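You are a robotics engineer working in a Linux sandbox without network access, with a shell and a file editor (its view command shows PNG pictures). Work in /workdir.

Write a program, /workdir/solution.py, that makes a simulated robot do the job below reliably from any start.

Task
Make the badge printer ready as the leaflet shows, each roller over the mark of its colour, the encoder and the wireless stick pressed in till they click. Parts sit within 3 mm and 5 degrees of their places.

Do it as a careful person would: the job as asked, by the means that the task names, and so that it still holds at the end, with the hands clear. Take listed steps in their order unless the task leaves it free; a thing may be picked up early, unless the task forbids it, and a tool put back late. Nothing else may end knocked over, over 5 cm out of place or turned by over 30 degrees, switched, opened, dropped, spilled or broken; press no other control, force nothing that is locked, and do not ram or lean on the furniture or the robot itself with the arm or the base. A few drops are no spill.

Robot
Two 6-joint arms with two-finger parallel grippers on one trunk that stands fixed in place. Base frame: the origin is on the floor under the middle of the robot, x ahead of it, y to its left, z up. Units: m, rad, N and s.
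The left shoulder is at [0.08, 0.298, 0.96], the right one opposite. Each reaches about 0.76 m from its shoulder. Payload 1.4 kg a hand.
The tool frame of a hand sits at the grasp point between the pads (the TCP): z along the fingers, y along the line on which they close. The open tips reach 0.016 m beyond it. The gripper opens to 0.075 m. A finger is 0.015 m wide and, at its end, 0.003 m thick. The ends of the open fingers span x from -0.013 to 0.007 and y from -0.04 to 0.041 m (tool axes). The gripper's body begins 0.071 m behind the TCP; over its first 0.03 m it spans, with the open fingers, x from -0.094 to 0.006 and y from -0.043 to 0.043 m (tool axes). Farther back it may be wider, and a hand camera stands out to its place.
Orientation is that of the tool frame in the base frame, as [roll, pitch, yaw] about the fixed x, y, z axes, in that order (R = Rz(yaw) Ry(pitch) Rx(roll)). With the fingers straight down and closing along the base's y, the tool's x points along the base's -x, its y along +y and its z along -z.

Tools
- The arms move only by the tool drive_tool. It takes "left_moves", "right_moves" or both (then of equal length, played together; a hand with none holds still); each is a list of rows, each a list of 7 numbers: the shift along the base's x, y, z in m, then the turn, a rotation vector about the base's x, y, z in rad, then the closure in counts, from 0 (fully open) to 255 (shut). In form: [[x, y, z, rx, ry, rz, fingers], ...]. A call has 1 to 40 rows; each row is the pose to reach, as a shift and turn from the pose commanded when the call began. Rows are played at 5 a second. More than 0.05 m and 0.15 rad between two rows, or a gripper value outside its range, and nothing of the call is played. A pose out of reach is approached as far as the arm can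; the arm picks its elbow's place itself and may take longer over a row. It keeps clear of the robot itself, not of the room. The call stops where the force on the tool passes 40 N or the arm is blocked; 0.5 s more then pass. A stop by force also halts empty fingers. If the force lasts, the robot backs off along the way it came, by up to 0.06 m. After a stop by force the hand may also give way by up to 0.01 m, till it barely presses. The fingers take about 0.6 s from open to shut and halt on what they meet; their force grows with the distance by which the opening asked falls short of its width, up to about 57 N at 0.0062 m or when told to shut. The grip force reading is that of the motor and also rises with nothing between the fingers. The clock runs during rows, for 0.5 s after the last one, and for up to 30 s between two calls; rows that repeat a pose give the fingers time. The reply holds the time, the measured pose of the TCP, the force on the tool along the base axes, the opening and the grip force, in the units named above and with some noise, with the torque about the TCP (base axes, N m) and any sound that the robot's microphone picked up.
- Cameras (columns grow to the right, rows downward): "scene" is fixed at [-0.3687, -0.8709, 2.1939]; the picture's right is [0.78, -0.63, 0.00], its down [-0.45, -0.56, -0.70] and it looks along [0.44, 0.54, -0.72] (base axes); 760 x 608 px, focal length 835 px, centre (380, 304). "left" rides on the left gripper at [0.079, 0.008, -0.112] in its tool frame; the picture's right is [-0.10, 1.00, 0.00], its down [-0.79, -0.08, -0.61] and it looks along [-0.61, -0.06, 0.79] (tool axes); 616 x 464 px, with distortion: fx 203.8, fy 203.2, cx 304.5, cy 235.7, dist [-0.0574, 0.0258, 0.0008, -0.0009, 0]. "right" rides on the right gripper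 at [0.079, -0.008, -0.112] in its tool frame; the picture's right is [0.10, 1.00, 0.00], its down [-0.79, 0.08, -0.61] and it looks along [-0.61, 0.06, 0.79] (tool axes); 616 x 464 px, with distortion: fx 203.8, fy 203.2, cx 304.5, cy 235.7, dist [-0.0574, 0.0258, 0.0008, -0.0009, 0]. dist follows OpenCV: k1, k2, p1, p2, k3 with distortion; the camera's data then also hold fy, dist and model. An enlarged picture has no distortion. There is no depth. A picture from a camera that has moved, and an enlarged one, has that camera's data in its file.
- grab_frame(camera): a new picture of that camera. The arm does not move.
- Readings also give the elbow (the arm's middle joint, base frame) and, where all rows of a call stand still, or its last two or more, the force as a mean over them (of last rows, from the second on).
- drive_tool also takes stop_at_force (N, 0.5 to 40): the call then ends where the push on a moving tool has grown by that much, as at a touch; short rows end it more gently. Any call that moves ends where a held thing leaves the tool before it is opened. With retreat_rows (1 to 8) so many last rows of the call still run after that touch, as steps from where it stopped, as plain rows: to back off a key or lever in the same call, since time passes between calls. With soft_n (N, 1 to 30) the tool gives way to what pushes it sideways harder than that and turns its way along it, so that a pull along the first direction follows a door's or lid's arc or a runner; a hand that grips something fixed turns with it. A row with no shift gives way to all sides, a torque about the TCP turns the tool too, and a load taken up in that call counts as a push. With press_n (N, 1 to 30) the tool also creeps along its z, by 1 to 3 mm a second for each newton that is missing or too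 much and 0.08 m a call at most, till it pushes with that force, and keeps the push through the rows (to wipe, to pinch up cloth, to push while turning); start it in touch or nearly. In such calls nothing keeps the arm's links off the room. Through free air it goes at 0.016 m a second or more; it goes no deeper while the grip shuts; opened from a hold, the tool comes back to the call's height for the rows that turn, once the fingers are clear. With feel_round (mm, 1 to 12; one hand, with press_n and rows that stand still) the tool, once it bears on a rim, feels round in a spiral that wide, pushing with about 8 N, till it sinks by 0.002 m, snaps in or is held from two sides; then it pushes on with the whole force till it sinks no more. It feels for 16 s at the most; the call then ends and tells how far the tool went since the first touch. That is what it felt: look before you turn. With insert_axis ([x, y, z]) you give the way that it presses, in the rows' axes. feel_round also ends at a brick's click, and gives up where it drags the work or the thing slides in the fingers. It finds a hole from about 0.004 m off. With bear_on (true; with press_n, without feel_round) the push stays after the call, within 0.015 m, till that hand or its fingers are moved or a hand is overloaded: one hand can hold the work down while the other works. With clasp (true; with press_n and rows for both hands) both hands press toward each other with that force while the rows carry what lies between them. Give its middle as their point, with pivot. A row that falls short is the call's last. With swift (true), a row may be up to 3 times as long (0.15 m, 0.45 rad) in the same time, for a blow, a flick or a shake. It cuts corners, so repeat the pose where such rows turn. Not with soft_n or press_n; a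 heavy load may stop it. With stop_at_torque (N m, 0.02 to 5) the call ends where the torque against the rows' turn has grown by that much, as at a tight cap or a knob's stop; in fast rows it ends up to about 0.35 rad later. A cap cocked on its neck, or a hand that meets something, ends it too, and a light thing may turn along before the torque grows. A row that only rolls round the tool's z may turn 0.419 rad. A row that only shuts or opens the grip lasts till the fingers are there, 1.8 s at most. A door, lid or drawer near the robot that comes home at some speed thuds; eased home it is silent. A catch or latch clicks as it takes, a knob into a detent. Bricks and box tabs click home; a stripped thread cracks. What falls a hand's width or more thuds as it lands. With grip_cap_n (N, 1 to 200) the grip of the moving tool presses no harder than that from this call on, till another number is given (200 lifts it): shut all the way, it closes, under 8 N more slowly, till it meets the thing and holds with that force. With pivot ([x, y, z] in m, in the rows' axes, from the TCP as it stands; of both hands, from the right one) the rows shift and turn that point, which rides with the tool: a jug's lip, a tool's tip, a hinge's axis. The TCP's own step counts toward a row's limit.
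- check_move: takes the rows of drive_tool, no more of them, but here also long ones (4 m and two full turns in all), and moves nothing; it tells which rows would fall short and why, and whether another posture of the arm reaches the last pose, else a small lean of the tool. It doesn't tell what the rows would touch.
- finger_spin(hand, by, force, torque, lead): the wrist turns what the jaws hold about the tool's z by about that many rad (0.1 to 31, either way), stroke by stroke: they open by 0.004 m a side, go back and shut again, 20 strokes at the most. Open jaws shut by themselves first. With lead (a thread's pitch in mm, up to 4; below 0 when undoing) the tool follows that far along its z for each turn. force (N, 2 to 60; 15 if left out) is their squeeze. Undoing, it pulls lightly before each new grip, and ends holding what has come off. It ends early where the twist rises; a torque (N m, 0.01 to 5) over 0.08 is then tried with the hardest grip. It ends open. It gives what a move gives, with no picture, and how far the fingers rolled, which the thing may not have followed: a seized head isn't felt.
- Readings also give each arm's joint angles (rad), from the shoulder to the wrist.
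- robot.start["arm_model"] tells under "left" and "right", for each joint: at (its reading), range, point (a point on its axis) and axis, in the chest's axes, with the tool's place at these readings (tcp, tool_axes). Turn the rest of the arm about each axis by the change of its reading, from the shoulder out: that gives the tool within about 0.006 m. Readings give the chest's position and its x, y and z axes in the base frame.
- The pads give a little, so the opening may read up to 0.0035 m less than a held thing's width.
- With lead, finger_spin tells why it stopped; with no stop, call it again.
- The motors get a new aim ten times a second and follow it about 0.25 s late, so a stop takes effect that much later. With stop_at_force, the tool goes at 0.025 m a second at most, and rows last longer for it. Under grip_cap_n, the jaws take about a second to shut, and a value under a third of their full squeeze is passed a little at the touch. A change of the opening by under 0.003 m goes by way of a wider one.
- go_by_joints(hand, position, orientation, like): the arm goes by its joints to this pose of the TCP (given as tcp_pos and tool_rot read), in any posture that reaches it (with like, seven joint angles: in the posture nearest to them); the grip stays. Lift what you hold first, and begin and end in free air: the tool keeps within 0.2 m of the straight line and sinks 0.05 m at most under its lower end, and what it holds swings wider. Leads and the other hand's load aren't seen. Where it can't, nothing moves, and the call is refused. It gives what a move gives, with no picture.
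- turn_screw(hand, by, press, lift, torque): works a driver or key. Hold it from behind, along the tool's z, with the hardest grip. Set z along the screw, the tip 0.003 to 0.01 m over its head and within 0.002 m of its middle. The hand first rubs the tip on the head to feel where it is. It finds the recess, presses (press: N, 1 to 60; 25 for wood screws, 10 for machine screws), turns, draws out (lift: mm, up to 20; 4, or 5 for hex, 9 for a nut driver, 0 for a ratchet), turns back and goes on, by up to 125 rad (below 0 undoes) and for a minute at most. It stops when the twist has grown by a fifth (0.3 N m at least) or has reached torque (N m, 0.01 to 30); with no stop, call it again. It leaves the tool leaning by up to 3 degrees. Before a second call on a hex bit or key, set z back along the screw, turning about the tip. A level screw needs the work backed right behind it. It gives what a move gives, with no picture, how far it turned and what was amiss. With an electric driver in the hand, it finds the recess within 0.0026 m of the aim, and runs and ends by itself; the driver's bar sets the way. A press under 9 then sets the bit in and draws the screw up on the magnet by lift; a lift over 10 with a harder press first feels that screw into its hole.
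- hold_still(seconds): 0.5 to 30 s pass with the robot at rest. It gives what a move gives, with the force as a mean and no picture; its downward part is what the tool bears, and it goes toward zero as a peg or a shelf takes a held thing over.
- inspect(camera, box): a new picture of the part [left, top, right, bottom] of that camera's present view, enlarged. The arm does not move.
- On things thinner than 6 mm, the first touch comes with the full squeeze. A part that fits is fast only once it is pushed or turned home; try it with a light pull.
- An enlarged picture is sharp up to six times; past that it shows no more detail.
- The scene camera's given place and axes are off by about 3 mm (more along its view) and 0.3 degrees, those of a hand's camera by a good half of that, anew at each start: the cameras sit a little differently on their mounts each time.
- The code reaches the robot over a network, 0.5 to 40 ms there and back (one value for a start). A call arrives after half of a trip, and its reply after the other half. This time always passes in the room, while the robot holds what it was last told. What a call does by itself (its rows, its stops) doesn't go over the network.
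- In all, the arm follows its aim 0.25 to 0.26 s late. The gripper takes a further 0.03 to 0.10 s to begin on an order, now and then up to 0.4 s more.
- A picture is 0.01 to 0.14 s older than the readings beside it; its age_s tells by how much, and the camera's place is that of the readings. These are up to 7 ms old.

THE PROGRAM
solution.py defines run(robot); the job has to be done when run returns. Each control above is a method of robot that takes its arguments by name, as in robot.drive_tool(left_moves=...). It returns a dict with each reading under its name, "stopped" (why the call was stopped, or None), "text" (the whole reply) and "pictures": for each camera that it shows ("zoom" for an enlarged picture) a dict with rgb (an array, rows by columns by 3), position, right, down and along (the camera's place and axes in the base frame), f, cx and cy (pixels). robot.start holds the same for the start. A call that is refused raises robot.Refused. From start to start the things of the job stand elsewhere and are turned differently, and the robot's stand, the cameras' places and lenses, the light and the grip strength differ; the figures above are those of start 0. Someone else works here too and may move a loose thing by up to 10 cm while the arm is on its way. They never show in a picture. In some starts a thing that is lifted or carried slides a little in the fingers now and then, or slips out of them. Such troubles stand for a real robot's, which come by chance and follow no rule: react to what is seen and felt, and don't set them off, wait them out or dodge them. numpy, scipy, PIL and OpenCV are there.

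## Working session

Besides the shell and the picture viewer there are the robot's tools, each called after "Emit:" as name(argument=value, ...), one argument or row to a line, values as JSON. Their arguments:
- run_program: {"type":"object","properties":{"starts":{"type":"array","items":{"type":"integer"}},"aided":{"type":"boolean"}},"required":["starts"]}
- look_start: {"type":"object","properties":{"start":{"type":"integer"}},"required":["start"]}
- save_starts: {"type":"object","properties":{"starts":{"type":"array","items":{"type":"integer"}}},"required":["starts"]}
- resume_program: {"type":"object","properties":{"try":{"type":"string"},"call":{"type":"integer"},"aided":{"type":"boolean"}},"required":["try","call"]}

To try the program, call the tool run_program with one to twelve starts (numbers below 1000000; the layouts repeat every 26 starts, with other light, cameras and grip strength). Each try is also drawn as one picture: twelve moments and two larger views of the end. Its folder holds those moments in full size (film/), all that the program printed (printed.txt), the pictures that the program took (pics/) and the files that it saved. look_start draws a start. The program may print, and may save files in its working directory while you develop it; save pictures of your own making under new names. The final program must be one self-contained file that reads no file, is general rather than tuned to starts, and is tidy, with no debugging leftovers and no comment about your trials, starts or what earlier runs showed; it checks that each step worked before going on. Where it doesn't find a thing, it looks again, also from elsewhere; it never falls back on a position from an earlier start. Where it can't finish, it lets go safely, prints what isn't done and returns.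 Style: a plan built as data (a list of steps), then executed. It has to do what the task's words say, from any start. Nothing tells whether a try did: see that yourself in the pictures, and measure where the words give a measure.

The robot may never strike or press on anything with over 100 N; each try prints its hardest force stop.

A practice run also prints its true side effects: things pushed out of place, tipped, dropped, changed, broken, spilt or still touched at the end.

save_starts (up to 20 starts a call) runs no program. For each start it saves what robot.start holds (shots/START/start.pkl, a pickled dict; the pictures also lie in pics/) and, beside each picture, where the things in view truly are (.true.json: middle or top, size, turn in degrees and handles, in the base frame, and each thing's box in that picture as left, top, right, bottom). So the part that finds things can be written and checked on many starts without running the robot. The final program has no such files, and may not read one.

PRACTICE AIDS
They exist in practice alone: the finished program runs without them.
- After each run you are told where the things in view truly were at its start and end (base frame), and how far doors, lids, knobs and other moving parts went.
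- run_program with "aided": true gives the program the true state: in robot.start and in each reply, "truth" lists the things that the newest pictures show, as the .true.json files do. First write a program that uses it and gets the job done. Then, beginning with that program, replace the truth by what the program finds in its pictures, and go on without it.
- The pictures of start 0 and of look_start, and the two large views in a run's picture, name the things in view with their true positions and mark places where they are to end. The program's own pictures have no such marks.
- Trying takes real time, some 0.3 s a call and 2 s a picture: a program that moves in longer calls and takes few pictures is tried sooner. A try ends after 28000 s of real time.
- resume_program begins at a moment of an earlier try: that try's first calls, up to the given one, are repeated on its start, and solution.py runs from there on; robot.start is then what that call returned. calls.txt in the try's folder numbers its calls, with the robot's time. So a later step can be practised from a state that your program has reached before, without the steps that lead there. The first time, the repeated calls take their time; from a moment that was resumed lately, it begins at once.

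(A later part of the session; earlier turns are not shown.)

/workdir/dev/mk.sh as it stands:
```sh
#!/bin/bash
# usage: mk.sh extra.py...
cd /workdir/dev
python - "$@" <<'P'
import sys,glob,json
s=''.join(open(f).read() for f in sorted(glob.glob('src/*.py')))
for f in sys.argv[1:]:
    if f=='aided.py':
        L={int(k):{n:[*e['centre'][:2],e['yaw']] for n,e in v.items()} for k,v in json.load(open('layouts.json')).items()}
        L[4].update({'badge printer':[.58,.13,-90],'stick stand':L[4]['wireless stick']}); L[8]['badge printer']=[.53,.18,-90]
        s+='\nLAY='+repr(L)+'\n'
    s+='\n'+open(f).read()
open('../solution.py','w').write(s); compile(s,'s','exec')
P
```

```bash
cd /workdir/dev; ./mk.sh devlog.py; cat devlog.py
```

```text
# ======== development only
import pickle, time, traceback, sys
np.set_printoptions(precision=2,suppress=True,linewidth=200)
_out=open('log.txt','w'); say=print
def log(*a): say(*a,file=_out,flush=True)
def print(*a):
    if str(a[0]).startswith('Stopped'): log(traceback.format_exc()); say(traceback.format_exc()[-400:])
    log('SAY',*a); say('t%d'%LOG['time'],str(a[0])[:110])
SC=np.r_[[1/MM]*3,[1/DEG]*3]
LOG=dict(n=0,fits=[],moves=[],calls=0,time=0,rounds=[])
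def f6(v): return '['+' '.join('%.1f'%x for x in v)+']'
def wrap(cls,name,after):
    old=getattr(cls,name)
    def new(self,*a,**k):
        r=old(self,*a,**k); after(self,r,*a,**k); return r
    setattr(cls,name,new)
wrap(Job,'__init__',lambda s,r,robot: LOG.update(job=s))
def _pic(self,r,box): LOG['n']+=1; r.n=LOG['n']
wrap(Arm,'picture',_pic)
_align=align
def align(views,shape,prior,cov,others=(),**k):
    fit=_align(views,shape,prior,cov,others,**k)
    who=sys._getframe(1); who=(who.f_back if who.f_code.co_name.startswith('<') else who).f_code.co_name
    if who in ('sightings','search_leaflet','max','align_widely'): return fit
    job=LOG['job']; names={id(t.shape):t.name for t in job.stock}; names[id(HAND_BODY)]='body'
    for g in range(77): names[id(fingers(g))]=g
    nm=names.get(id(shape)) or next((h.name for h in job.holders if shape.solids[0] is h.shape.solids[0]),'?'); n=getattr(views[0],'n',0)
    if fit.count: log('    pic%d %s q%.2f n%d d%s sd%s'%(n,nm,fit.quality,fit.count,f6(offset(prior,fit.pose)*SC),f6(np.sqrt(np.diag(cov))*SC)))
    LOG['fits'].append(dict(n=n,name=nm,who=who,cam=views[0].pose,grey=views[0].grey,prior=prior,cov=cov,others=[(names.get(id(s)),T) for s,T in others],pose=fit.pose,q=fit.quality))
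    return fit
_aw=align_widely
def align_widely(views,shape,prior,cov,others):
    fit=_aw(views,shape,prior,cov,others)
    if fit.count: log('    pic%d WIDE q%.2f n%d d%s sd%s'%(getattr(views[0],'n',0),fit.quality,fit.count,f6(offset(prior,fit.pose)*SC),f6(np.sqrt(np.diag(cov))*SC)))
    return fit
def _study(self,r,views):
    log('ROUND',[v.n for a,v in views],' '.join('%s%.2f'%(t.name.split()[-1][:4],t.merit) for t in self.stock if t.merit and t not in self.fitted))
    LOG['rounds'].append(dict(views=[dict(n=v.n,arm=a.name,cam=a.tool@a.mount,tool=a.tool,grey=a.grey,motors=a.motors,mount=a.mount) for a,v in views],poses={t.name:t.pose for t in self.things()}))
wrap(Bench,'study',_study)
wrap(Bench,'survey',lambda s,r: log('FOUND',', '.join('%s %s'%(t.name,f6([*t.pose[:2,3]/MM,heading(t.pose)/DEG])) for t in s.things())))
_follow=Arm.follow
def follow(self,route,pace,push=None,urge=0.0):
    free=pace!=.004
    q0=self.joints.copy(); sag=self.sag.copy(); st=self.sticking.copy(); r=_follow(self,route,pace,push,urge)
    T=self.frames(route[-1])[-1]; way=np.sign(route[-1]-route[-2])
    LOG['moves'].append(dict(arm=self.name,q0=q0,want=route[-1],got=self.joints.copy(),motors=self.motors.copy(),way=way,sag=sag,st=st,free=free,pace=pace,held=self.held and self.held.name,n=LOG['n']))
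    log('  %s p%d%s dq%s miss%s mm%s gap%.1f t%.0f c%d'%(self.name[0],pace/MM,'' if push is None else ' push%d'%-push[2],f6((route[-1]-q0)/DEG),f6((self.joints-route[-1])/DEG),f6((self.tool[:3,3]-T[:3,3])/MM),self.gap/MM,LOG['time'],LOG['calls']),
          'REL'+f6(offset(self.held.seat(),self.held.pose)*SC) if self.held and norm(self.held.pose[:2,3]-self.held.seat()[:2,3])<.03 else '')
    return r
Arm.follow=follow
def _call(self,reply,control,**k):
    LOG['calls']+=1; LOG['time']=reply.get('time',LOG['time'])
    x=[l for l in reply.get('text','').split('\n') if not l.startswith(('left','right','time','chest','stops so far'))]
    if control!='inspect' and (x or reply.get('stopped')): log('   !!',x)
wrap(Arm,'call',_call)
wrap(Arm,'set_fingers',lambda s,r,o: log('  fingers %.1f -> %.1f'%(o/MM,s.gap/MM)))
_plan=plan_move
def plan_move(part,*a):
    t0=time.time(); m=_plan(part,*a)
    if m is None: log('PLAN',part.name,'none'); return m
    d=lambda T: 'tilt%d%s q%s'%(np.arccos(-T[2,2])/DEG+.5,'du'[int(T[2,0]>0)],np.round(m.arm.joints_for(T)/DEG).astype(int))
    sk=' skew%d/%d'%((np.arctan2(m.met[1,1],m.met[0,1])/DEG+45.5)%90-45,round(np.arcsin(m.met[2,1])/DEG)) if m.met_width!=m.held_width else ''
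    log('PLAN',part.name,m.arm.name,'cost%.1f w%d gap %d%s'%(m.cost,m.met_width/MM+.5,m.gap/MM,sk),d(m.source.pose@m.met),'->',d(m.target.pose@m.held),'to',f6(m.target.pose[:3,3]*1000),'STAND'*int(m.target.pose[2,2]<.5),'c%d'%LOG['calls'],'%.1fs'%(time.time()-t0))
    return m
_rel=plan_release
def plan_release(arm,*a):
    s=_rel(arm,*a); log('RELEASE',s and 'cost%.1f gap%d drop%s at%s'%(s.costs[0],s.gaps[0]/MM,s.drop,f6([*s.pose[:2,3]/MM,heading(s.pose)/DEG])),'wanted',f6([*a[2][:2,3]/MM,heading(a[2])/DEG]))
    if a[3] and (s is None or s.drop is None): say('t%d'%LOG['time'],'regrasp',arm.held.name)
    return s
def _seated(self,r,arm,part):
    T=part.seat()@half_turns(part.seat(),part.pose); d=offset(T,part.pose)*SC; log('DONE',part.name,r,f6(d),'t%d'%LOG['time'])
wrap(Job,'is_seated',_seated)
_run=run
def run(robot):
    try: _run(robot)
    except Exception: say(traceback.format_exc()[-600:])
    finally: pickle.dump({k:v for k,v in LOG.items() if k!='job'},open('log.pkl','wb'))
_shv=plan_shove
def plan_shove(part,*a):
    t0=time.time(); r=_shv(part,*a)
    if r is None: log('SHOVE none'); return r
    sh,arm,tool=r; T=part.pose@tool; E=part.pose@sh.poses[-1]
    log('SHOVE',part.name,arm.name,'side' if sh.depth else 'top','from',f6([*part.pose[:2,3]/MM,heading(part.pose)/DEG]),'to',f6([*E[:2,3]/MM,heading(E)/DEG]),'at',f6(sh.point/MM),'tilt%d'%(np.arccos(-T[2,2])/DEG),np.round(arm.joints_for(T)/DEG),'c%d'%LOG['calls'],'%.0fs'%(time.time()-t0))
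    return r
wrap(Job,'shove',lambda s,r,part,*a: log('SHOVED',f6([*part.pose[:2,3]/MM,heading(part.pose)/DEG])))
# ---- snapshots for resuming
ARM_KEYS='aim motors lens grey mount sticking sag gap opening grip angles adrift errors'.split()
THING_KEYS='pose merit fell_at handled misses shoves skids refusals ring_signs'.split()
def snapshot(job):
    return dict(calls=LOG['calls'],cov=job.belief.covariance.copy(),slots={m.name:s for m,s in job.belief.slots.items()},ground=job.ground,
        arms={a.name:{k:copy(getattr(a,k)) for k in ARM_KEYS} for a in job.arms},
        things={t.name:dict({k:copy(getattr(t,k)) for k in THING_KEYS if hasattr(t,k)},load={p.name:v for p,v in t.load.items()}) for t in job.stock})
def restore(job,s):
    by={m.name:m for m in job.stock+job.arms}
    job.belief.covariance,job.belief.slots,job.ground=s['cov'],{by[n]:v for n,v in s['slots'].items()},s['ground']
    for n,d in s['things'].items():
        t=by[n]; t.load.clear(); t.load.update({by[p]:v for p,v in d.pop('load').items()})
        if d.get('fell_at') is not None and hasattr(t,'fall'): t.pose=np.eye(4); t.fall()
        vars(t).update(d)
    for n,d in s['arms'].items(): vars(by[n]).update(d); by[n].correct(0)
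_expose=Job.expose
def expose(self,part):
    if not any(a.held for a in self.arms): LOG.setdefault('snaps',{})[LOG['calls']]=dict(snapshot(self),part=part.name)
    return _expose(self,part)
Job.expose=expose
RESUME=None
def resume(robot):
    folder,call,first,last=RESUME
    class Dummy: start=pickle.load(open('/workdir/shots/0/start.pkl','rb'))
    job=Job(Dummy)
    for a in job.arms: a.robot=robot
    restore(job,pickle.load(open('/workdir/runs/%s/log.pkl'%folder,'rb'))['snaps'][call]); LOG['calls']=call
    try:
        for _,action,*arguments in PLAN[first:last]: action(job,*arguments)
    except (Trouble,Stuck) as t: print('Stopped',t)
    job.withdraw()
def run(robot):
    try: (resume if RESUME else _run)(robot)
    except Exception: say(traceback.format_exc()[-600:])
    finally: pickle.dump({k:v for k,v in LOG.items() if k!='job'},open('log.pkl','wb'))
```

Emit:
run_program(
  starts=[66,68,69,96,72,73,74,75,76,77],
)

```text
start 66: the program ran to its end; ended at 1137 s after 407 calls; force stops 0; side effects: printer hopper on the floor; printer cards on the floor; picture: runs/044_start66/film.png
truly, at the start (base frame, m): feed roller middle [0.356, 0.224, 0.757], turned -66.0 degrees; cleaning roller middle [0.336, 0.267, 0.757], turned -66.0 degrees; ribbon cassette middle [0.435, 0.435, 0.754], turned -166.0 degrees; printer hood middle [0.495, 0.59, 0.78], turned 51.0 degrees; card hopper middle [0.614, -0.109, 0.766], turned 98.0 degrees; blank card stack middle [0.495, -0.066, 0.75], turned 19.0 degrees; card weight middle [0.368, -0.263, 0.75], turned 12.0 degrees; hopper lid middle [0.369, -0.141, 0.751], turned 18.0 degrees; card catcher middle [0.677, -0.307, 0.754], turned 175.0 degrees; card encoder middle [0.375, 0.023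, 0.75], turned -145.0 degrees; wireless stick middle [0.36, 0.117, 0.769], turned -70.0 degrees; stick stand middle [0.36, 0.117, 0.749], turned -70.0 degrees; roller rest middle [0.346, 0.245, 0.752], turned -66.0 degrees; badge printer middle [0.53, 0.18, 0.79], turned -90.0 degrees
truly, at the end (base frame, m): feed roller middle [0.531, 0.206, 0.815], turned -90.0 degrees; cleaning roller middle [0.531, 0.154, 0.815], turned -90.0 degrees; ribbon cassette middle [0.53, 0.18, 0.843], turned -90.0 degrees; printer hood middle [0.53, 0.179, 0.842], turned -90.0 degrees; card hopper middle [0.231, -0.495, 0.026], turned -22.0 degrees; blank card stack middle [0.231, -0.494, 0.014], turned 158.0 degrees; card weight middle [0.368, -0.263, 0.75], turned 12.0 degrees; hopper lid middle [0.369, -0.141, 0.751], turned 18.0 degrees; card catcher middle [0.677, -0.307, 0.754], turned 175.0 degrees; card encoder middle [0.53, 0.18, 0.812], turned 89.0 degrees; wireless stick middle [0.36, 0.117, 0.769], turned -70.0 degrees; roller rest middle [0.347, 0.247, 0.752], turned -67.0 degrees; stick stand middle [0.36, 0.117, 0.749], turned -70.0 degrees
t212 ribbon cassette: it is not where it was
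t464 card stack: it does not sit right
t559 card stack: it does not sit right
t607 card stack: it is not where it was
t688 card stack: the fingers missed it
t744 card stack: it is not where it was
t805 card stack: it is not where it was
t861 card stack: it is not where it was
t916 card stack: it is not where it was
t975 card stack: it is not where it was
t1028 card stack: it is not where it was
t1082 card stack: it is not where it was
(most recent call last):
  File "solution.py", line 2261, in run
    action(job, *arguments)
    ~~~~~~^^^^^^^^^^^^^^^^^
  File "solution.py", line 2228, in fit
    self.persist(self.parts[name], self.advance)
    ~~~~~~~~~~~~^^^^^^^^^^^^^^^^^^^^^^^^^^^^^^^^
  File "solution.py", line 2206, in persist
    raise Stuck("too many attempts have failed")
<run_path>.Stuck: too many attempts have failed

t1115 Stopped: too many attempts have failed. Not done: put the blank cards into the hopper; lay the weight on the c

start 68: the program ran to its end; ended at 840 s after 399 calls; force stops 0; side effects: none; picture: runs/044_start68/film.png
truly, at the start (base frame, m): feed roller middle [0.496, 0.21, 0.757], turned -87.0 degrees; cleaning roller middle [0.493, 0.257, 0.757], turned -87.0 degrees; ribbon cassette middle [0.52, 0.435, 0.754], turned 30.0 degrees; printer hood middle [0.746, 0.393, 0.78], turned 179.0 degrees; card hopper middle [0.648, -0.115, 0.766], turned -177.0 degrees; blank card stack middle [0.72, -0.271, 0.75], turned 55.0 degrees; card weight middle [0.453, -0.009, 0.75], turned 111.0 degrees; hopper lid middle [0.478, -0.14, 0.751], turned -37.0 degrees; card catcher middle [0.553, -0.281, 0.754], turned 54.0 degrees; card encoder middle [0.444, 0.152, 0.75], turned 40.0 degrees; wireless stick middle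 [0.522, 0.104, 0.769], turned -104.0 degrees; roller rest middle [0.495, 0.233, 0.752], turned -87.0 degrees
truly, at the end (base frame, m): feed roller middle [0.631, 0.156, 0.815], turned -90.0 degrees; cleaning roller middle [0.631, 0.103, 0.815], turned -90.0 degrees; ribbon cassette middle [0.63, 0.129, 0.843], turned 90.0 degrees; printer hood middle [0.63, 0.13, 0.842], turned 90.0 degrees; card hopper middle [0.63, -0.001, 0.828], turned -90.0 degrees; blank card stack middle [0.629, -0.001, 0.816], turned 90.0 degrees; card weight middle [0.629, 0.0, 0.836], turned 90.0 degrees; hopper lid middle [0.63, -0.001, 0.859], turned -90.0 degrees; card catcher middle [0.631, 0.259, 0.816], turned -90.0 degrees; card encoder middle [0.63, 0.13, 0.812], turned 89.0 degrees; wireless stick middle [0.581, 0.26, 0.821], turned -90.0 degrees; roller rest middle [0.497, 0.233, 0.752], turned -87.0 degrees
t834 The printer is ready.

start 69: the program ran to its end; ended at 687 s after 339 calls; force stops 0; side effects: none; picture: runs/044_start69/film.png
truly, at the start (base frame, m): feed roller middle [0.363, 0.214, 0.757], turned -72.0 degrees; cleaning roller middle [0.348, 0.259, 0.757], turned -72.0 degrees; ribbon cassette middle [0.356, 0.383, 0.754], turned 146.0 degrees; printer hood middle [0.59, 0.497, 0.78], turned -38.0 degrees; card hopper middle [0.664, -0.167, 0.766], turned 29.0 degrees; blank card stack middle [0.352, -0.237, 0.75], turned 42.0 degrees; card weight middle [0.501, -0.18, 0.75], turned 63.0 degrees; hopper lid middle [0.345, -0.011, 0.751], turned -150.0 degrees; card catcher middle [0.702, -0.343, 0.754], turned -101.0 degrees; card encoder middle [0.365, 0.09, 0.75], turned 21.0 degrees; wireless stick middle [0.415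, 0.109, 0.769], turned -103.0 degrees; stick stand middle [0.415, 0.109, 0.749], turned -103.0 degrees; roller rest middle [0.356, 0.236, 0.752], turned -72.0 degrees; badge printer middle [0.53, 0.13, 0.79], turned -90.0 degrees
truly, at the end (base frame, m): feed roller middle [0.531, 0.155, 0.815], turned -90.0 degrees; cleaning roller middle [0.531, 0.104, 0.815], turned -90.0 degrees; ribbon cassette middle [0.531, 0.13, 0.843], turned -90.0 degrees; printer hood middle [0.53, 0.13, 0.842], turned -90.0 degrees; card hopper middle [0.531, -0.001, 0.828], turned 90.0 degrees; blank card stack middle [0.531, -0.001, 0.816], turned -90.0 degrees; card weight middle [0.532, -0.001, 0.836], turned 90.0 degrees; hopper lid middle [0.531, -0.001, 0.859], turned 90.0 degrees; card catcher middle [0.531, 0.26, 0.816], turned -90.0 degrees; card encoder middle [0.53, 0.13, 0.812], turned -90.0 degrees; wireless stick middle [0.481, 0.26, 0.821], turned -91.0 degrees; roller rest middle [0.356, 0.236, 0.752], turned -72.0 degrees
t676 The printer is ready.

start 96: the program ran to its end; ended at 775 s after 373 calls; force stops 0; side effects: none; picture: runs/044_start96/film.png
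truly, at the start (base frame, m): feed roller middle [0.398, 0.191, 0.757], turned -121.0 degrees; cleaning roller middle [0.422, 0.232, 0.757], turned -121.0 degrees; ribbon cassette middle [0.471, 0.476, 0.754], turned -73.0 degrees; printer hood middle [0.603, 0.551, 0.78], turned -104.0 degrees; card hopper middle [0.509, -0.187, 0.766], turned -45.0 degrees; blank card stack middle [0.542, -0.316, 0.75], turned 143.0 degrees; card weight middle [0.406, -0.237, 0.75], turned -100.0 degrees; hopper lid middle [0.421, -0.034, 0.751], turned -116.0 degrees; card catcher middle [0.706, -0.304, 0.754], turned 85.0 degrees; card encoder middle [0.426, 0.35, 0.75], turned 83.0 degrees; wireless stick middle [0.401, 0.111, 0.769], turned -94.0 degrees; stick stand middle [0.401, 0.111, 0.749], turned -94.0 degrees; roller rest middle [0.41, 0.211, 0.752], turned -121.0 degrees; badge printer middle [0.58, 0.13, 0.79], turned -90.0 degrees
truly, at the end (base frame, m): feed roller middle [0.581, 0.156, 0.815], turned -90.0 degrees; cleaning roller middle [0.581, 0.103, 0.815], turned -90.0 degrees; ribbon cassette middle [0.58, 0.13, 0.843], turned -90.0 degrees; printer hood middle [0.581, 0.129, 0.842], turned -90.0 degrees; card hopper middle [0.579, -0.001, 0.828], turned -90.0 degrees; blank card stack middle [0.579, -0.001, 0.816], turned -91.0 degrees; card weight middle [0.581, 0.0, 0.836], turned -90.0 degrees; hopper lid middle [0.579, -0.001, 0.859], turned -90.0 degrees; card catcher middle [0.58, 0.26, 0.816], turned -90.0 degrees; wireless stick middle [0.532, 0.26, 0.821], turned -90.0 degrees; roller rest middle [0.411, 0.211, 0.752], turned -122.0 degrees
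t769 The printer is ready.

start 72: the program ran to its end; ended at 824 s after 383 calls; force stops 0; side effects: none; picture: runs/044_start72/film.png
truly, at the start (base frame, m): feed roller middle [0.384, 0.319, 0.757], turned -56.0 degrees; cleaning roller middle [0.358, 0.359, 0.757], turned -56.0 degrees; ribbon cassette middle [0.369, 0.52, 0.754], turned 114.0 degrees; printer hood middle [0.555, 0.646, 0.78], turned -153.0 degrees; card hopper middle [0.407, -0.239, 0.766], turned 148.0 degrees; blank card stack middle [0.603, -0.07, 0.75], turned 10.0 degrees; card weight middle [0.419, -0.088, 0.75], turned 163.0 degrees; hopper lid middle [0.307, 0.144, 0.751], turned 101.0 degrees; card catcher middle [0.649, -0.225, 0.754], turned -35.0 degrees; card encoder middle [0.422, 0.004, 0.75], turned 134.0 degrees; wireless stick middle [0.421, 0.101, 0.769], turned -110.0 degrees; roller rest middle [0.371, 0.339, 0.752], turned -56.0 degrees; stick stand middle [0.421, 0.101, 0.749], turned -110.0 degrees; badge printer middle [0.53, 0.23, 0.79], turned -90.0 degrees
truly, at the end (base frame, m): feed roller middle [0.53, 0.256, 0.815], turned -90.0 degrees; cleaning roller middle [0.532, 0.204, 0.815], turned -91.0 degrees; ribbon cassette middle [0.53, 0.229, 0.843], turned 90.0 degrees; printer hood middle [0.53, 0.23, 0.842], turned -90.0 degrees; card hopper middle [0.53, 0.098, 0.828], turned 90.0 degrees; blank card stack middle [0.53, 0.099, 0.816], turned -90.0 degrees; card weight middle [0.531, 0.098, 0.836], turned -90.0 degrees; hopper lid middle [0.529, 0.098, 0.859], turned -90.0 degrees; card catcher middle [0.53, 0.36, 0.816], turned -90.0 degrees; card encoder middle [0.53, 0.23, 0.812], turned 90.0 degrees; wireless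 stick middle [0.481, 0.36, 0.821], turned 90.0 degrees; roller rest middle [0.371, 0.34, 0.752], turned -57.0 degrees; badge printer middle [0.53, 0.23, 0.79], turned -90.0 degrees
t818 The printer is ready.

start 73: the program ran to its end; ended at 821 s after 380 calls; force stops 0; side effects: none; picture: runs/044_start73/film.png
truly, at the start (base frame, m): feed roller middle [0.498, 0.133, 0.757], turned -97.0 degrees; cleaning roller middle [0.504, 0.18, 0.757], turned -97.0 degrees; ribbon cassette middle [0.552, 0.349, 0.754], turned -110.0 degrees; printer hood middle [0.75, 0.368, 0.78], turned 98.0 degrees; card hopper middle [0.619, -0.377, 0.766], turned -77.0 degrees; blank card stack middle [0.484, -0.288, 0.75], turned 118.0 degrees; card weight middle [0.408, -0.117, 0.75], turned 96.0 degrees; hopper lid middle [0.489, -0.414, 0.751], turned -180.0 degrees; card catcher middle [0.728, -0.323, 0.754], turned -7.0 degrees; card encoder middle [0.401, 0.08, 0.75], turned 73.0 degrees; wireless stick middle [0.478, -0.009, 0.769], turned -102.0 degrees; roller rest middle [0.501, 0.156, 0.752], turned -97.0 degrees
truly, at the end (base frame, m): feed roller middle [0.631, 0.005, 0.815], turned -90.0 degrees; cleaning roller middle [0.631, -0.046, 0.815], turned -90.0 degrees; ribbon cassette middle [0.63, -0.02, 0.843], turned -90.0 degrees; printer hood middle [0.63, -0.021, 0.842], turned 90.0 degrees; card hopper middle [0.63, -0.151, 0.828], turned -90.0 degrees; blank card stack middle [0.631, -0.151, 0.816], turned 90.0 degrees; card weight middle [0.632, -0.15, 0.836], turned 90.0 degrees; hopper lid middle [0.631, -0.15, 0.859], turned -90.0 degrees; card catcher middle [0.631, 0.109, 0.816], turned -90.0 degrees; card encoder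 middle [0.63, -0.02, 0.812], turned 89.0 degrees; wireless stick middle [0.582, 0.11, 0.821], turned -90.0 degrees
t814 The printer is ready.

start 74: the program ran to its end; ended at 787 s after 376 calls; force stops 0; side effects: none; picture: runs/044_start74/film.png
truly, at the start (base frame, m): feed roller middle [0.377, 0.365, 0.757], turned -77.0 degrees; cleaning roller middle [0.367, 0.412, 0.757], turned -77.0 degrees; ribbon cassette middle [0.353, 0.563, 0.754], turned 169.0 degrees; printer hood middle [0.538, 0.535, 0.78], turned -81.0 degrees; card hopper middle [0.534, -0.103, 0.766], turned -41.0 degrees; blank card stack middle [0.41, -0.116, 0.75], turned 21.0 degrees; card weight middle [0.388, -0.315, 0.75], turned -147.0 degrees; hopper lid middle [0.314, 0.128, 0.751], turned 79.0 degrees; card catcher middle [0.533, -0.28, 0.754], turned -114.0 degrees; card encoder middle [0.278, 0.347, 0.75], turned -120.0 degrees; wireless stick middle [0.423, 0.168, 0.769], turned -94.0 degrees; stick stand middle [0.423, 0.168, 0.749], turned -94.0 degrees; badge printer middle [0.53, 0.18, 0.79], turned -90.0 degrees; roller rest middle [0.372, 0.388, 0.752], turned -77.0 degrees
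truly, at the end (base frame, m): feed roller middle [0.531, 0.206, 0.815], turned -90.0 degrees; cleaning roller middle [0.53, 0.153, 0.815], turned -90.0 degrees; ribbon cassette middle [0.53, 0.18, 0.843], turned -90.0 degrees; printer hood middle [0.531, 0.179, 0.842], turned -90.0 degrees; card hopper middle [0.53, 0.049, 0.828], turned -90.0 degrees; blank card stack middle [0.53, 0.05, 0.816], turned -90.0 degrees; card weight middle [0.532, 0.05, 0.836], turned -90.0 degrees; hopper lid middle [0.529, 0.049, 0.859], turned -90.0 degrees; card catcher middle [0.53, 0.31, 0.816], turned 90.0 degrees; card encoder middle [0.53, 0.18, 0.812], turned -90.0 degrees; wireless stick middle [0.481, 0.31, 0.821], turned 91.0 degrees; roller rest middle [0.372, 0.388, 0.752], turned -77.0 degrees; stick stand middle [0.425, 0.167, 0.749], turned -94.0 degrees
t781 The printer is ready.

start 75: the program ran to its end; ended at 1421 s after 738 calls; force stops 0; side effects: none; picture: runs/044_start75/film.png
truly, at the start (base frame, m): feed roller middle [0.44, 0.086, 0.757], turned -102.0 degrees; cleaning roller middle [0.45, 0.133, 0.757], turned -102.0 degrees; ribbon cassette middle [0.394, 0.361, 0.754], turned 107.0 degrees; printer hood middle [0.635, 0.254, 0.78], turned -164.0 degrees; card hopper middle [0.451, -0.298, 0.766], turned 76.0 degrees; blank card stack middle [0.382, -0.027, 0.75], turned -37.0 degrees; card weight middle [0.567, -0.378, 0.75], turned 127.0 degrees; hopper lid middle [0.519, -0.539, 0.751], turned -179.0 degrees; card catcher middle [0.724, -0.407, 0.754], turned -147.0 degrees; card encoder middle [0.482, 0.011, 0.75], turned 12.0 degrees; wireless stick middle [0.45, -0.193, 0.769], turned -79.0 degrees; stick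 stand middle [0.45, -0.193, 0.749], turned -79.0 degrees; badge printer middle [0.58, -0.07, 0.79], turned -90.0 degrees; roller rest middle [0.445, 0.109, 0.752], turned -102.0 degrees
truly, at the end (base frame, m): feed roller middle [0.58, -0.044, 0.815], turned -90.0 degrees; cleaning roller middle [0.581, -0.097, 0.815], turned -90.0 degrees; ribbon cassette middle [0.579, -0.071, 0.843], turned 90.0 degrees; printer hood middle [0.58, -0.07, 0.842], turned 90.0 degrees; card hopper middle [0.58, -0.201, 0.828], turned 90.0 degrees; blank card stack middle [0.58, -0.2, 0.816], turned -91.0 degrees; card weight middle [0.58, -0.201, 0.836], turned 90.0 degrees; hopper lid middle [0.581, -0.2, 0.859], turned -90.0 degrees; card catcher middle [0.58, 0.059, 0.816], turned 90.0 degrees; card encoder middle [0.58, -0.07, 0.812], turned -90.0 degrees; wireless stick middle [0.531, 0.059, 0.821], turned -90.0 degrees; stick stand middle [0.453, -0.193, 0.749], turned -80.0 degrees
t881 card stack: it does not go in
t1414 The printer is ready.

start 76: the program ran to its end; ended at 915 s after 428 calls; force stops 0; side effects: none; picture: runs/044_start76/film.png
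truly, at the start (base frame, m): feed roller middle [0.403, 0.328, 0.757], turned -119.0 degrees; cleaning roller middle [0.426, 0.37, 0.757], turned -119.0 degrees; ribbon cassette middle [0.454, 0.54, 0.754], turned -90.0 degrees; printer hood middle [0.727, 0.574, 0.78], turned -147.0 degrees; card hopper middle [0.66, -0.061, 0.766], turned -5.0 degrees; blank card stack middle [0.393, -0.048, 0.75], turned -29.0 degrees; card weight middle [0.501, -0.268, 0.75], turned 89.0 degrees; hopper lid middle [0.393, 0.051, 0.751], turned -174.0 degrees; card catcher middle [0.604, -0.232, 0.754], turned -114.0 degrees; card encoder middle [0.388, 0.208, 0.75], turned -133.0 degrees; wireless stick middle [0.445, 0.218, 0.769], turned -61.0 degrees; stick stand middle [0.445, 0.218, 0.749], turned -61.0 degrees; roller rest middle [0.414, 0.348, 0.752], turned -119.0 degrees; badge printer middle [0.58, 0.23, 0.79], turned -90.0 degrees
truly, at the end (base frame, m): feed roller middle [0.581, 0.257, 0.815], turned -90.0 degrees; cleaning roller middle [0.581, 0.203, 0.815], turned -90.0 degrees; ribbon cassette middle [0.58, 0.23, 0.843], turned -90.0 degrees; printer hood middle [0.58, 0.231, 0.842], turned 90.0 degrees; card hopper middle [0.579, 0.099, 0.828], turned 90.0 degrees; blank card stack middle [0.579, 0.099, 0.816], turned -89.0 degrees; card weight middle [0.58, 0.099, 0.836], turned -90.0 degrees; hopper lid middle [0.579, 0.099, 0.859], turned -90.0 degrees; card catcher middle [0.58, 0.359, 0.816], turned -90.0 degrees; card encoder middle [0.58, 0.23, 0.812], turned -90.0 degrees; wireless stick middle [0.531, 0.36, 0.821], turned 91.0 degrees; roller rest middle [0.415, 0.35, 0.752], turned -119.0 degrees; stick stand middle [0.447, 0.217, 0.749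], turned -61.0 degrees
t751 catcher: it has been moved
t909 The printer is ready.

start 77: the program ran to its end; ended at 578 s after 282 calls; force stops 0; side effects: none; picture: runs/044_start77/film.png
truly, at the start (base frame, m): feed roller middle [0.344, 0.206, 0.757], turned -93.0 degrees; cleaning roller middle [0.346, 0.253, 0.757], turned -93.0 degrees; ribbon cassette middle [0.389, 0.414, 0.754], turned 166.0 degrees; printer hood middle [0.573, 0.471, 0.78], turned -103.0 degrees; card hopper middle [0.676, -0.189, 0.766], turned 29.0 degrees; blank card stack middle [0.49, -0.208, 0.75], turned -166.0 degrees; card weight middle [0.389, -0.336, 0.75], turned 160.0 degrees; hopper lid middle [0.32, -0.076, 0.751], turned 45.0 degrees; card catcher middle [0.366, -0.21, 0.754], turned -144.0 degrees; card encoder middle [0.332, 0.059, 0.75], turned 6.0 degrees; wireless stick middle [0.352, 0.12, 0.769], turned -121.0 degrees; stick stand middle [0.352, 0.12, 0.749], turned -121.0 degrees; roller rest middle [0.345, 0.229, 0.752], turned -93.0 degrees; badge printer middle [0.53, 0.08, 0.79], turned -90.0 degrees
truly, at the end (base frame, m): feed roller middle [0.53, 0.106, 0.815], turned -90.0 degrees; cleaning roller middle [0.531, 0.053, 0.815], turned -90.0 degrees; ribbon cassette middle [0.531, 0.079, 0.843], turned -90.0 degrees; printer hood middle [0.531, 0.079, 0.842], turned -90.0 degrees; blank card stack middle [0.531, -0.053, 0.816], turned -90.0 degrees; card weight middle [0.531, -0.051, 0.836], turned 91.0 degrees; hopper lid middle [0.53, -0.051, 0.859], turned 90.0 degrees; card catcher middle [0.531, 0.21, 0.816], turned -90.0 degrees; card encoder middle [0.53, 0.08, 0.812], turned -92.0 degrees; wireless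 stick middle [0.481, 0.21, 0.821], turned -91.0 degrees; roller rest middle [0.346, 0.229, 0.752], turned -93.0 degrees
t567 The printer is ready.
```

```bash
cd /workdir/runs/044_start66; grep -a -n "PLAN\|SAY\|DONE\|RELEASE\|!!\|ROUND\|FOUND" log.txt | cut -c1-260 | sed -n 18,80p
```

```text
221:PLAN ribbon cassette left cost0.0 w58 gap 75 tilt0u q[26 35 98 45  0 12] -> tilt0u q[  -9   47   53   77    1 -100] to [528.7 185.8 825.1]  c107 0.5s
237:RELEASE cost0.0 gap66 drop0.0 at[528.8 186.1 -179.3] wanted [528.7 185.8 -179.3]
265:DONE ribbon cassette True [-0.3 0.1 -0.1 0.0 -0.0 0.0] t282
266:PLAN hood left cost0.9 w14 gap 32 tilt30d q[ 33  43  70  37  -9 -18] -> tilt30d q[-8 45 49 78 30 79] to [528.8 185.9 798.2]  c129 0.8s
277:RELEASE cost0.7 gap22 drop0.0 at[528.7 185.8 0.7] wanted [528.8 185.9 0.7]
308:DONE hood True [0.2 -0.0 -0.2 -0.1 0.0 -0.0] t335
309:PLAN hopper right cost1.3 w2 gap 19 tilt35d q[14 57 55 34  2  8] -> tilt35d q[36 51 50 50 18 33] to [530.4 54.6 798.4]  c152 0.4s
322:RELEASE cost0.4 gap10 drop0.0 at[530.9 55.1 0.8] wanted [530.4 54.6 0.7]
352:DONE hopper True [0.3 -0.1 -0.0 -0.0 -0.0 -0.2] t385
353:PLAN card stack left cost2.0 w54 gap 72 tilt25u q[-55  65  47  58 -23 106] -> tilt25u q[ -12   49   53   70   25 -105] to [531.3 55.4 843.5]  c177 4.0s
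365:RELEASE cost1.1 gap62 drop0.042 at[531.3 55.4 0.7] wanted [531.3 55.4 0.7]
420:DONE card stack False [-0.9 1.6 -1.3 5.4 -1.0 0.5] t464
421:SAY card stack: it does not sit right
424:PLAN card stack right cost6.9 w58 gap 75 skew-8/0 tilt55d q[ 26  54  59  27 -44 -37] -> tilt50d q[ 27  55  46  48 -43 -50] to [531.1 55.4 837.6]  c210 86.0s
438:RELEASE cost2.1 gap67 drop0.036000000000000004 at[531.1 55.4 0.8] wanted [531.1 55.4 0.8]
501:DONE card stack False [0.2 -0.5 5.6 3.7 -0.0 1.3] t559
502:SAY card stack: it does not sit right
503:PLAN card stack left cost6.0 w56 gap 73 skew0/10 tilt28d q[-26  46  60  50  20  60] -> tilt30d q[-23  54  40  70  28  62] to [531.3 55.6 825.8]  c247 52.2s
515:SAY card stack: it is not where it was
524:ROUND [102, 103, 104, 105] prin1.00 leaf0.72 rest0.45 stan0.45 stac0.60 weig0.45 lid0.45 catc0.63
543:ROUND [106, 107, 108, 109] prin1.00 leaf0.72 rest0.76 stan0.71 stac0.69 weig0.56 lid0.53 catc0.65
544:FOUND printer [528.6 186.8 1.0], leaflet [785.1 221.0 5.6], roller rest [342.7 247.7 24.5], stick stand [358.0 118.5 20.4], feed roller [528.1 213.0 1.1], cleaning roller [529.7 160.9 1.1], encoder [528.7 186.8 0.8], ribbon cassette [529.0 186.8 -179.0], h
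545:PLAN card stack right cost9.3 w57 gap 75 skew0/-10 tilt35d q[ 32  59  40  55 -24 -51] -> tilt30d q[31 47 77 31 13 31] to [493.4 -59.8 740.0]  c268 62.1s
557:SAY card stack: the fingers missed it
567:ROUND [112, 113, 114, 115] prin1.00 leaf0.72 rest0.45 stan0.45 stac0.48 weig0.45 lid0.45 catc0.61
593:ROUND [116, 117, 118, 119] prin1.00 leaf0.72 rest0.76 stan0.70 stac0.48 weig0.45 lid0.50 catc0.67
594:FOUND printer [528.5 186.8 1.0], leaflet [784.9 221.2 5.6], roller rest [342.6 247.7 24.5], stick stand [357.9 118.4 20.5], feed roller [528.0 213.0 1.1], cleaning roller [529.5 160.9 1.2], encoder [528.5 186.8 0.8], ribbon cassette [528.9 186.8 -179.0], h
595:PLAN card stack left cost3.0 w54 gap 72 tilt30d q[-26  53  45  65  28  59] -> tilt30d q[-24  48  50  61  26  62] to [531.1 55.9 831.8]  c292 1.4s
602:SAY card stack: it is not where it was
603:   !! ['heard: thud, thud']
613:ROUND [122, 123, 124, 125] prin1.00 leaf0.72 rest0.45 stan0.45 stac0.52 weig0.45 lid0.45 catc0.63
635:ROUND [126, 127, 128, 129] prin1.00 leaf0.72 rest0.77 stan0.73 stac0.52 weig0.50 lid0.52 catc0.65
636:FOUND printer [528.3 187.4 1.1], leaflet [784.7 222.0 5.7], roller rest [342.5 248.1 24.5], stick stand [357.8 118.8 20.6], feed roller [527.8 213.5 1.2], cleaning roller [529.4 161.4 1.2], encoder [528.4 187.3 0.9], ribbon cassette [528.7 187.3 -178.9], h
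637:PLAN card stack left cost2.5 w54 gap 66 tilt29d q[-27  53  46  64  27  58] -> tilt30d q[-23  55  39  70  28  62] to [531.1 56.4 825.8]  c309 1.6s
644:SAY card stack: it is not where it was
653:ROUND [132, 133, 134, 135] prin1.00 leaf0.72 rest0.45 stan0.45 stac0.50 weig0.45 lid0.45 catc0.63
675:ROUND [136, 137, 138, 139] prin1.00 leaf0.72 rest0.77 stan0.70 stac0.50 weig0.49 lid0.52 catc0.66
676:FOUND printer [528.1 187.8 1.1], leaflet [784.5 222.7 5.8], roller rest [342.3 248.5 24.5], stick stand [357.8 119.1 20.7], feed roller [527.6 213.9 1.2], cleaning roller [529.2 161.9 1.3], encoder [528.2 187.8 0.9], ribbon cassette [528.5 187.7 -178.9], h
677:PLAN card stack left cost2.5 w54 gap 66 tilt29d q[-27  53  46  64  26  58] -> tilt30d q[-23  55  39  70  28  62] to [531.1 56.8 825.9]  c325 1.3s
684:SAY card stack: it is not where it was
694:ROUND [142, 143, 144, 145] prin1.00 leaf0.72 rest0.45 stan0.45 stac0.50 weig0.45 lid0.45 catc0.63
716:ROUND [146, 147, 148, 149] prin1.00 leaf0.72 rest0.79 stan0.72 stac0.50 weig0.54 lid0.52 catc0.67
717:FOUND printer [527.7 187.9 1.2], leaflet [784.0 223.1 5.8], roller rest [342.2 249.4 24.5], stick stand [357.8 119.9 20.7], feed roller [527.2 214.0 1.3], cleaning roller [528.9 161.9 1.4], encoder [527.8 187.8 1.0], ribbon cassette [528.2 187.8 -178.8], h
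718:PLAN card stack left cost2.2 w54 gap 72 tilt29d q[-27  53  47  64  27  58] -> tilt30d q[-23  54  40  70  28  62] to [530.8 56.9 826.4]  c341 1.4s
725:SAY card stack: it is not where it was
734:ROUND [152, 153, 154, 155] prin1.00 leaf0.72 rest0.45 stan0.45 stac0.51 weig0.45 lid0.45 catc0.64
756:ROUND [156, 157, 158, 159] prin1.00 leaf0.72 rest0.78 stan0.71 stac0.51 weig0.52 lid0.51 catc0.65
757:FOUND printer [527.4 188.1 1.3], leaflet [783.7 223.5 5.9], roller rest [342.0 249.8 24.5], stick stand [357.8 120.2 20.8], feed roller [526.9 214.2 1.4], cleaning roller [528.7 162.1 1.4], encoder [527.6 188.0 1.1], ribbon cassette [528.0 188.0 -178.7], h
758:PLAN card stack left cost2.2 w54 gap 72 tilt29d q[-27  53  47  64  27  58] -> tilt30d q[-23  54  40  70  28  62] to [530.8 57.1 826.5]  c357 1.3s
765:SAY card stack: it is not where it was
775:ROUND [162, 163, 164, 165] prin1.00 leaf0.72 rest0.45 stan0.45 stac0.51 weig0.45 lid0.45 catc0.62
796:ROUND [166, 167, 168, 169] prin1.00 leaf0.72 rest0.78 stan0.73 stac0.51 weig0.53 lid0.53 catc0.66
797:FOUND printer [527.3 188.4 1.3], leaflet [783.5 224.1 6.0], roller rest [341.9 250.2 24.6], stick stand [357.8 120.5 20.9], feed roller [526.8 214.5 1.4], cleaning roller [528.6 162.5 1.5], encoder [527.5 188.4 1.1], ribbon cassette [527.8 188.3 -178.7], h
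798:PLAN card stack left cost2.2 w54 gap 72 tilt29d q[-27  53  46  64  27  58] -> tilt30d q[-23  54  40  70  28  62] to [530.8 57.5 826.7]  c373 1.0s
805:SAY card stack: it is not where it was
814:ROUND [172, 173, 174, 175] prin1.00 leaf0.72 rest0.45 stan0.45 stac0.48 weig0.45 lid0.45 catc0.61
835:ROUND [176, 177, 178, 179] prin1.00 leaf0.72 rest0.79 stan0.73 stac0.48 weig0.55 lid0.52 catc0.61
836:FOUND printer [527.0 188.8 1.4], leaflet [783.2 224.8 6.0], roller rest [341.7 250.6 24.6], stick stand [357.6 120.9 20.9], feed roller [526.5 215.0 1.5], cleaning roller [528.3 162.9 1.5], encoder [527.2 188.8 1.2], ribbon cassette [527.6 188.8 -178.6], h
837:PLAN card stack left cost2.1 w54 gap 72 tilt29d q[-27  52  47  64  27  58] -> tilt30d q[-23  54  41  70  28  62] to [530.6 57.9 826.8]  c389 1.2s
844:SAY card stack: it is not where it was
853:ROUND [182, 183, 184, 185] prin1.00 leaf0.72 rest0.45 stan0.45 stac0.49 weig0.45 lid0.45 catc0.62
874:ROUND [186, 187, 188, 189] prin1.00 leaf0.72 rest0.79 stan0.73 stac0.49 weig0.55 lid0.53 catc0.62
875:FOUND printer [526.8 189.2 1.4], leaflet [782.9 225.4 6.1], roller rest [341.4 250.9 24.6], stick stand [357.5 121.2 21.0], feed roller [526.2 215.3 1.5], cleaning roller [528.1 163.3 1.6], encoder [527.0 189.1 1.2], ribbon cassette [527.3 189.1 -178.6], h
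```

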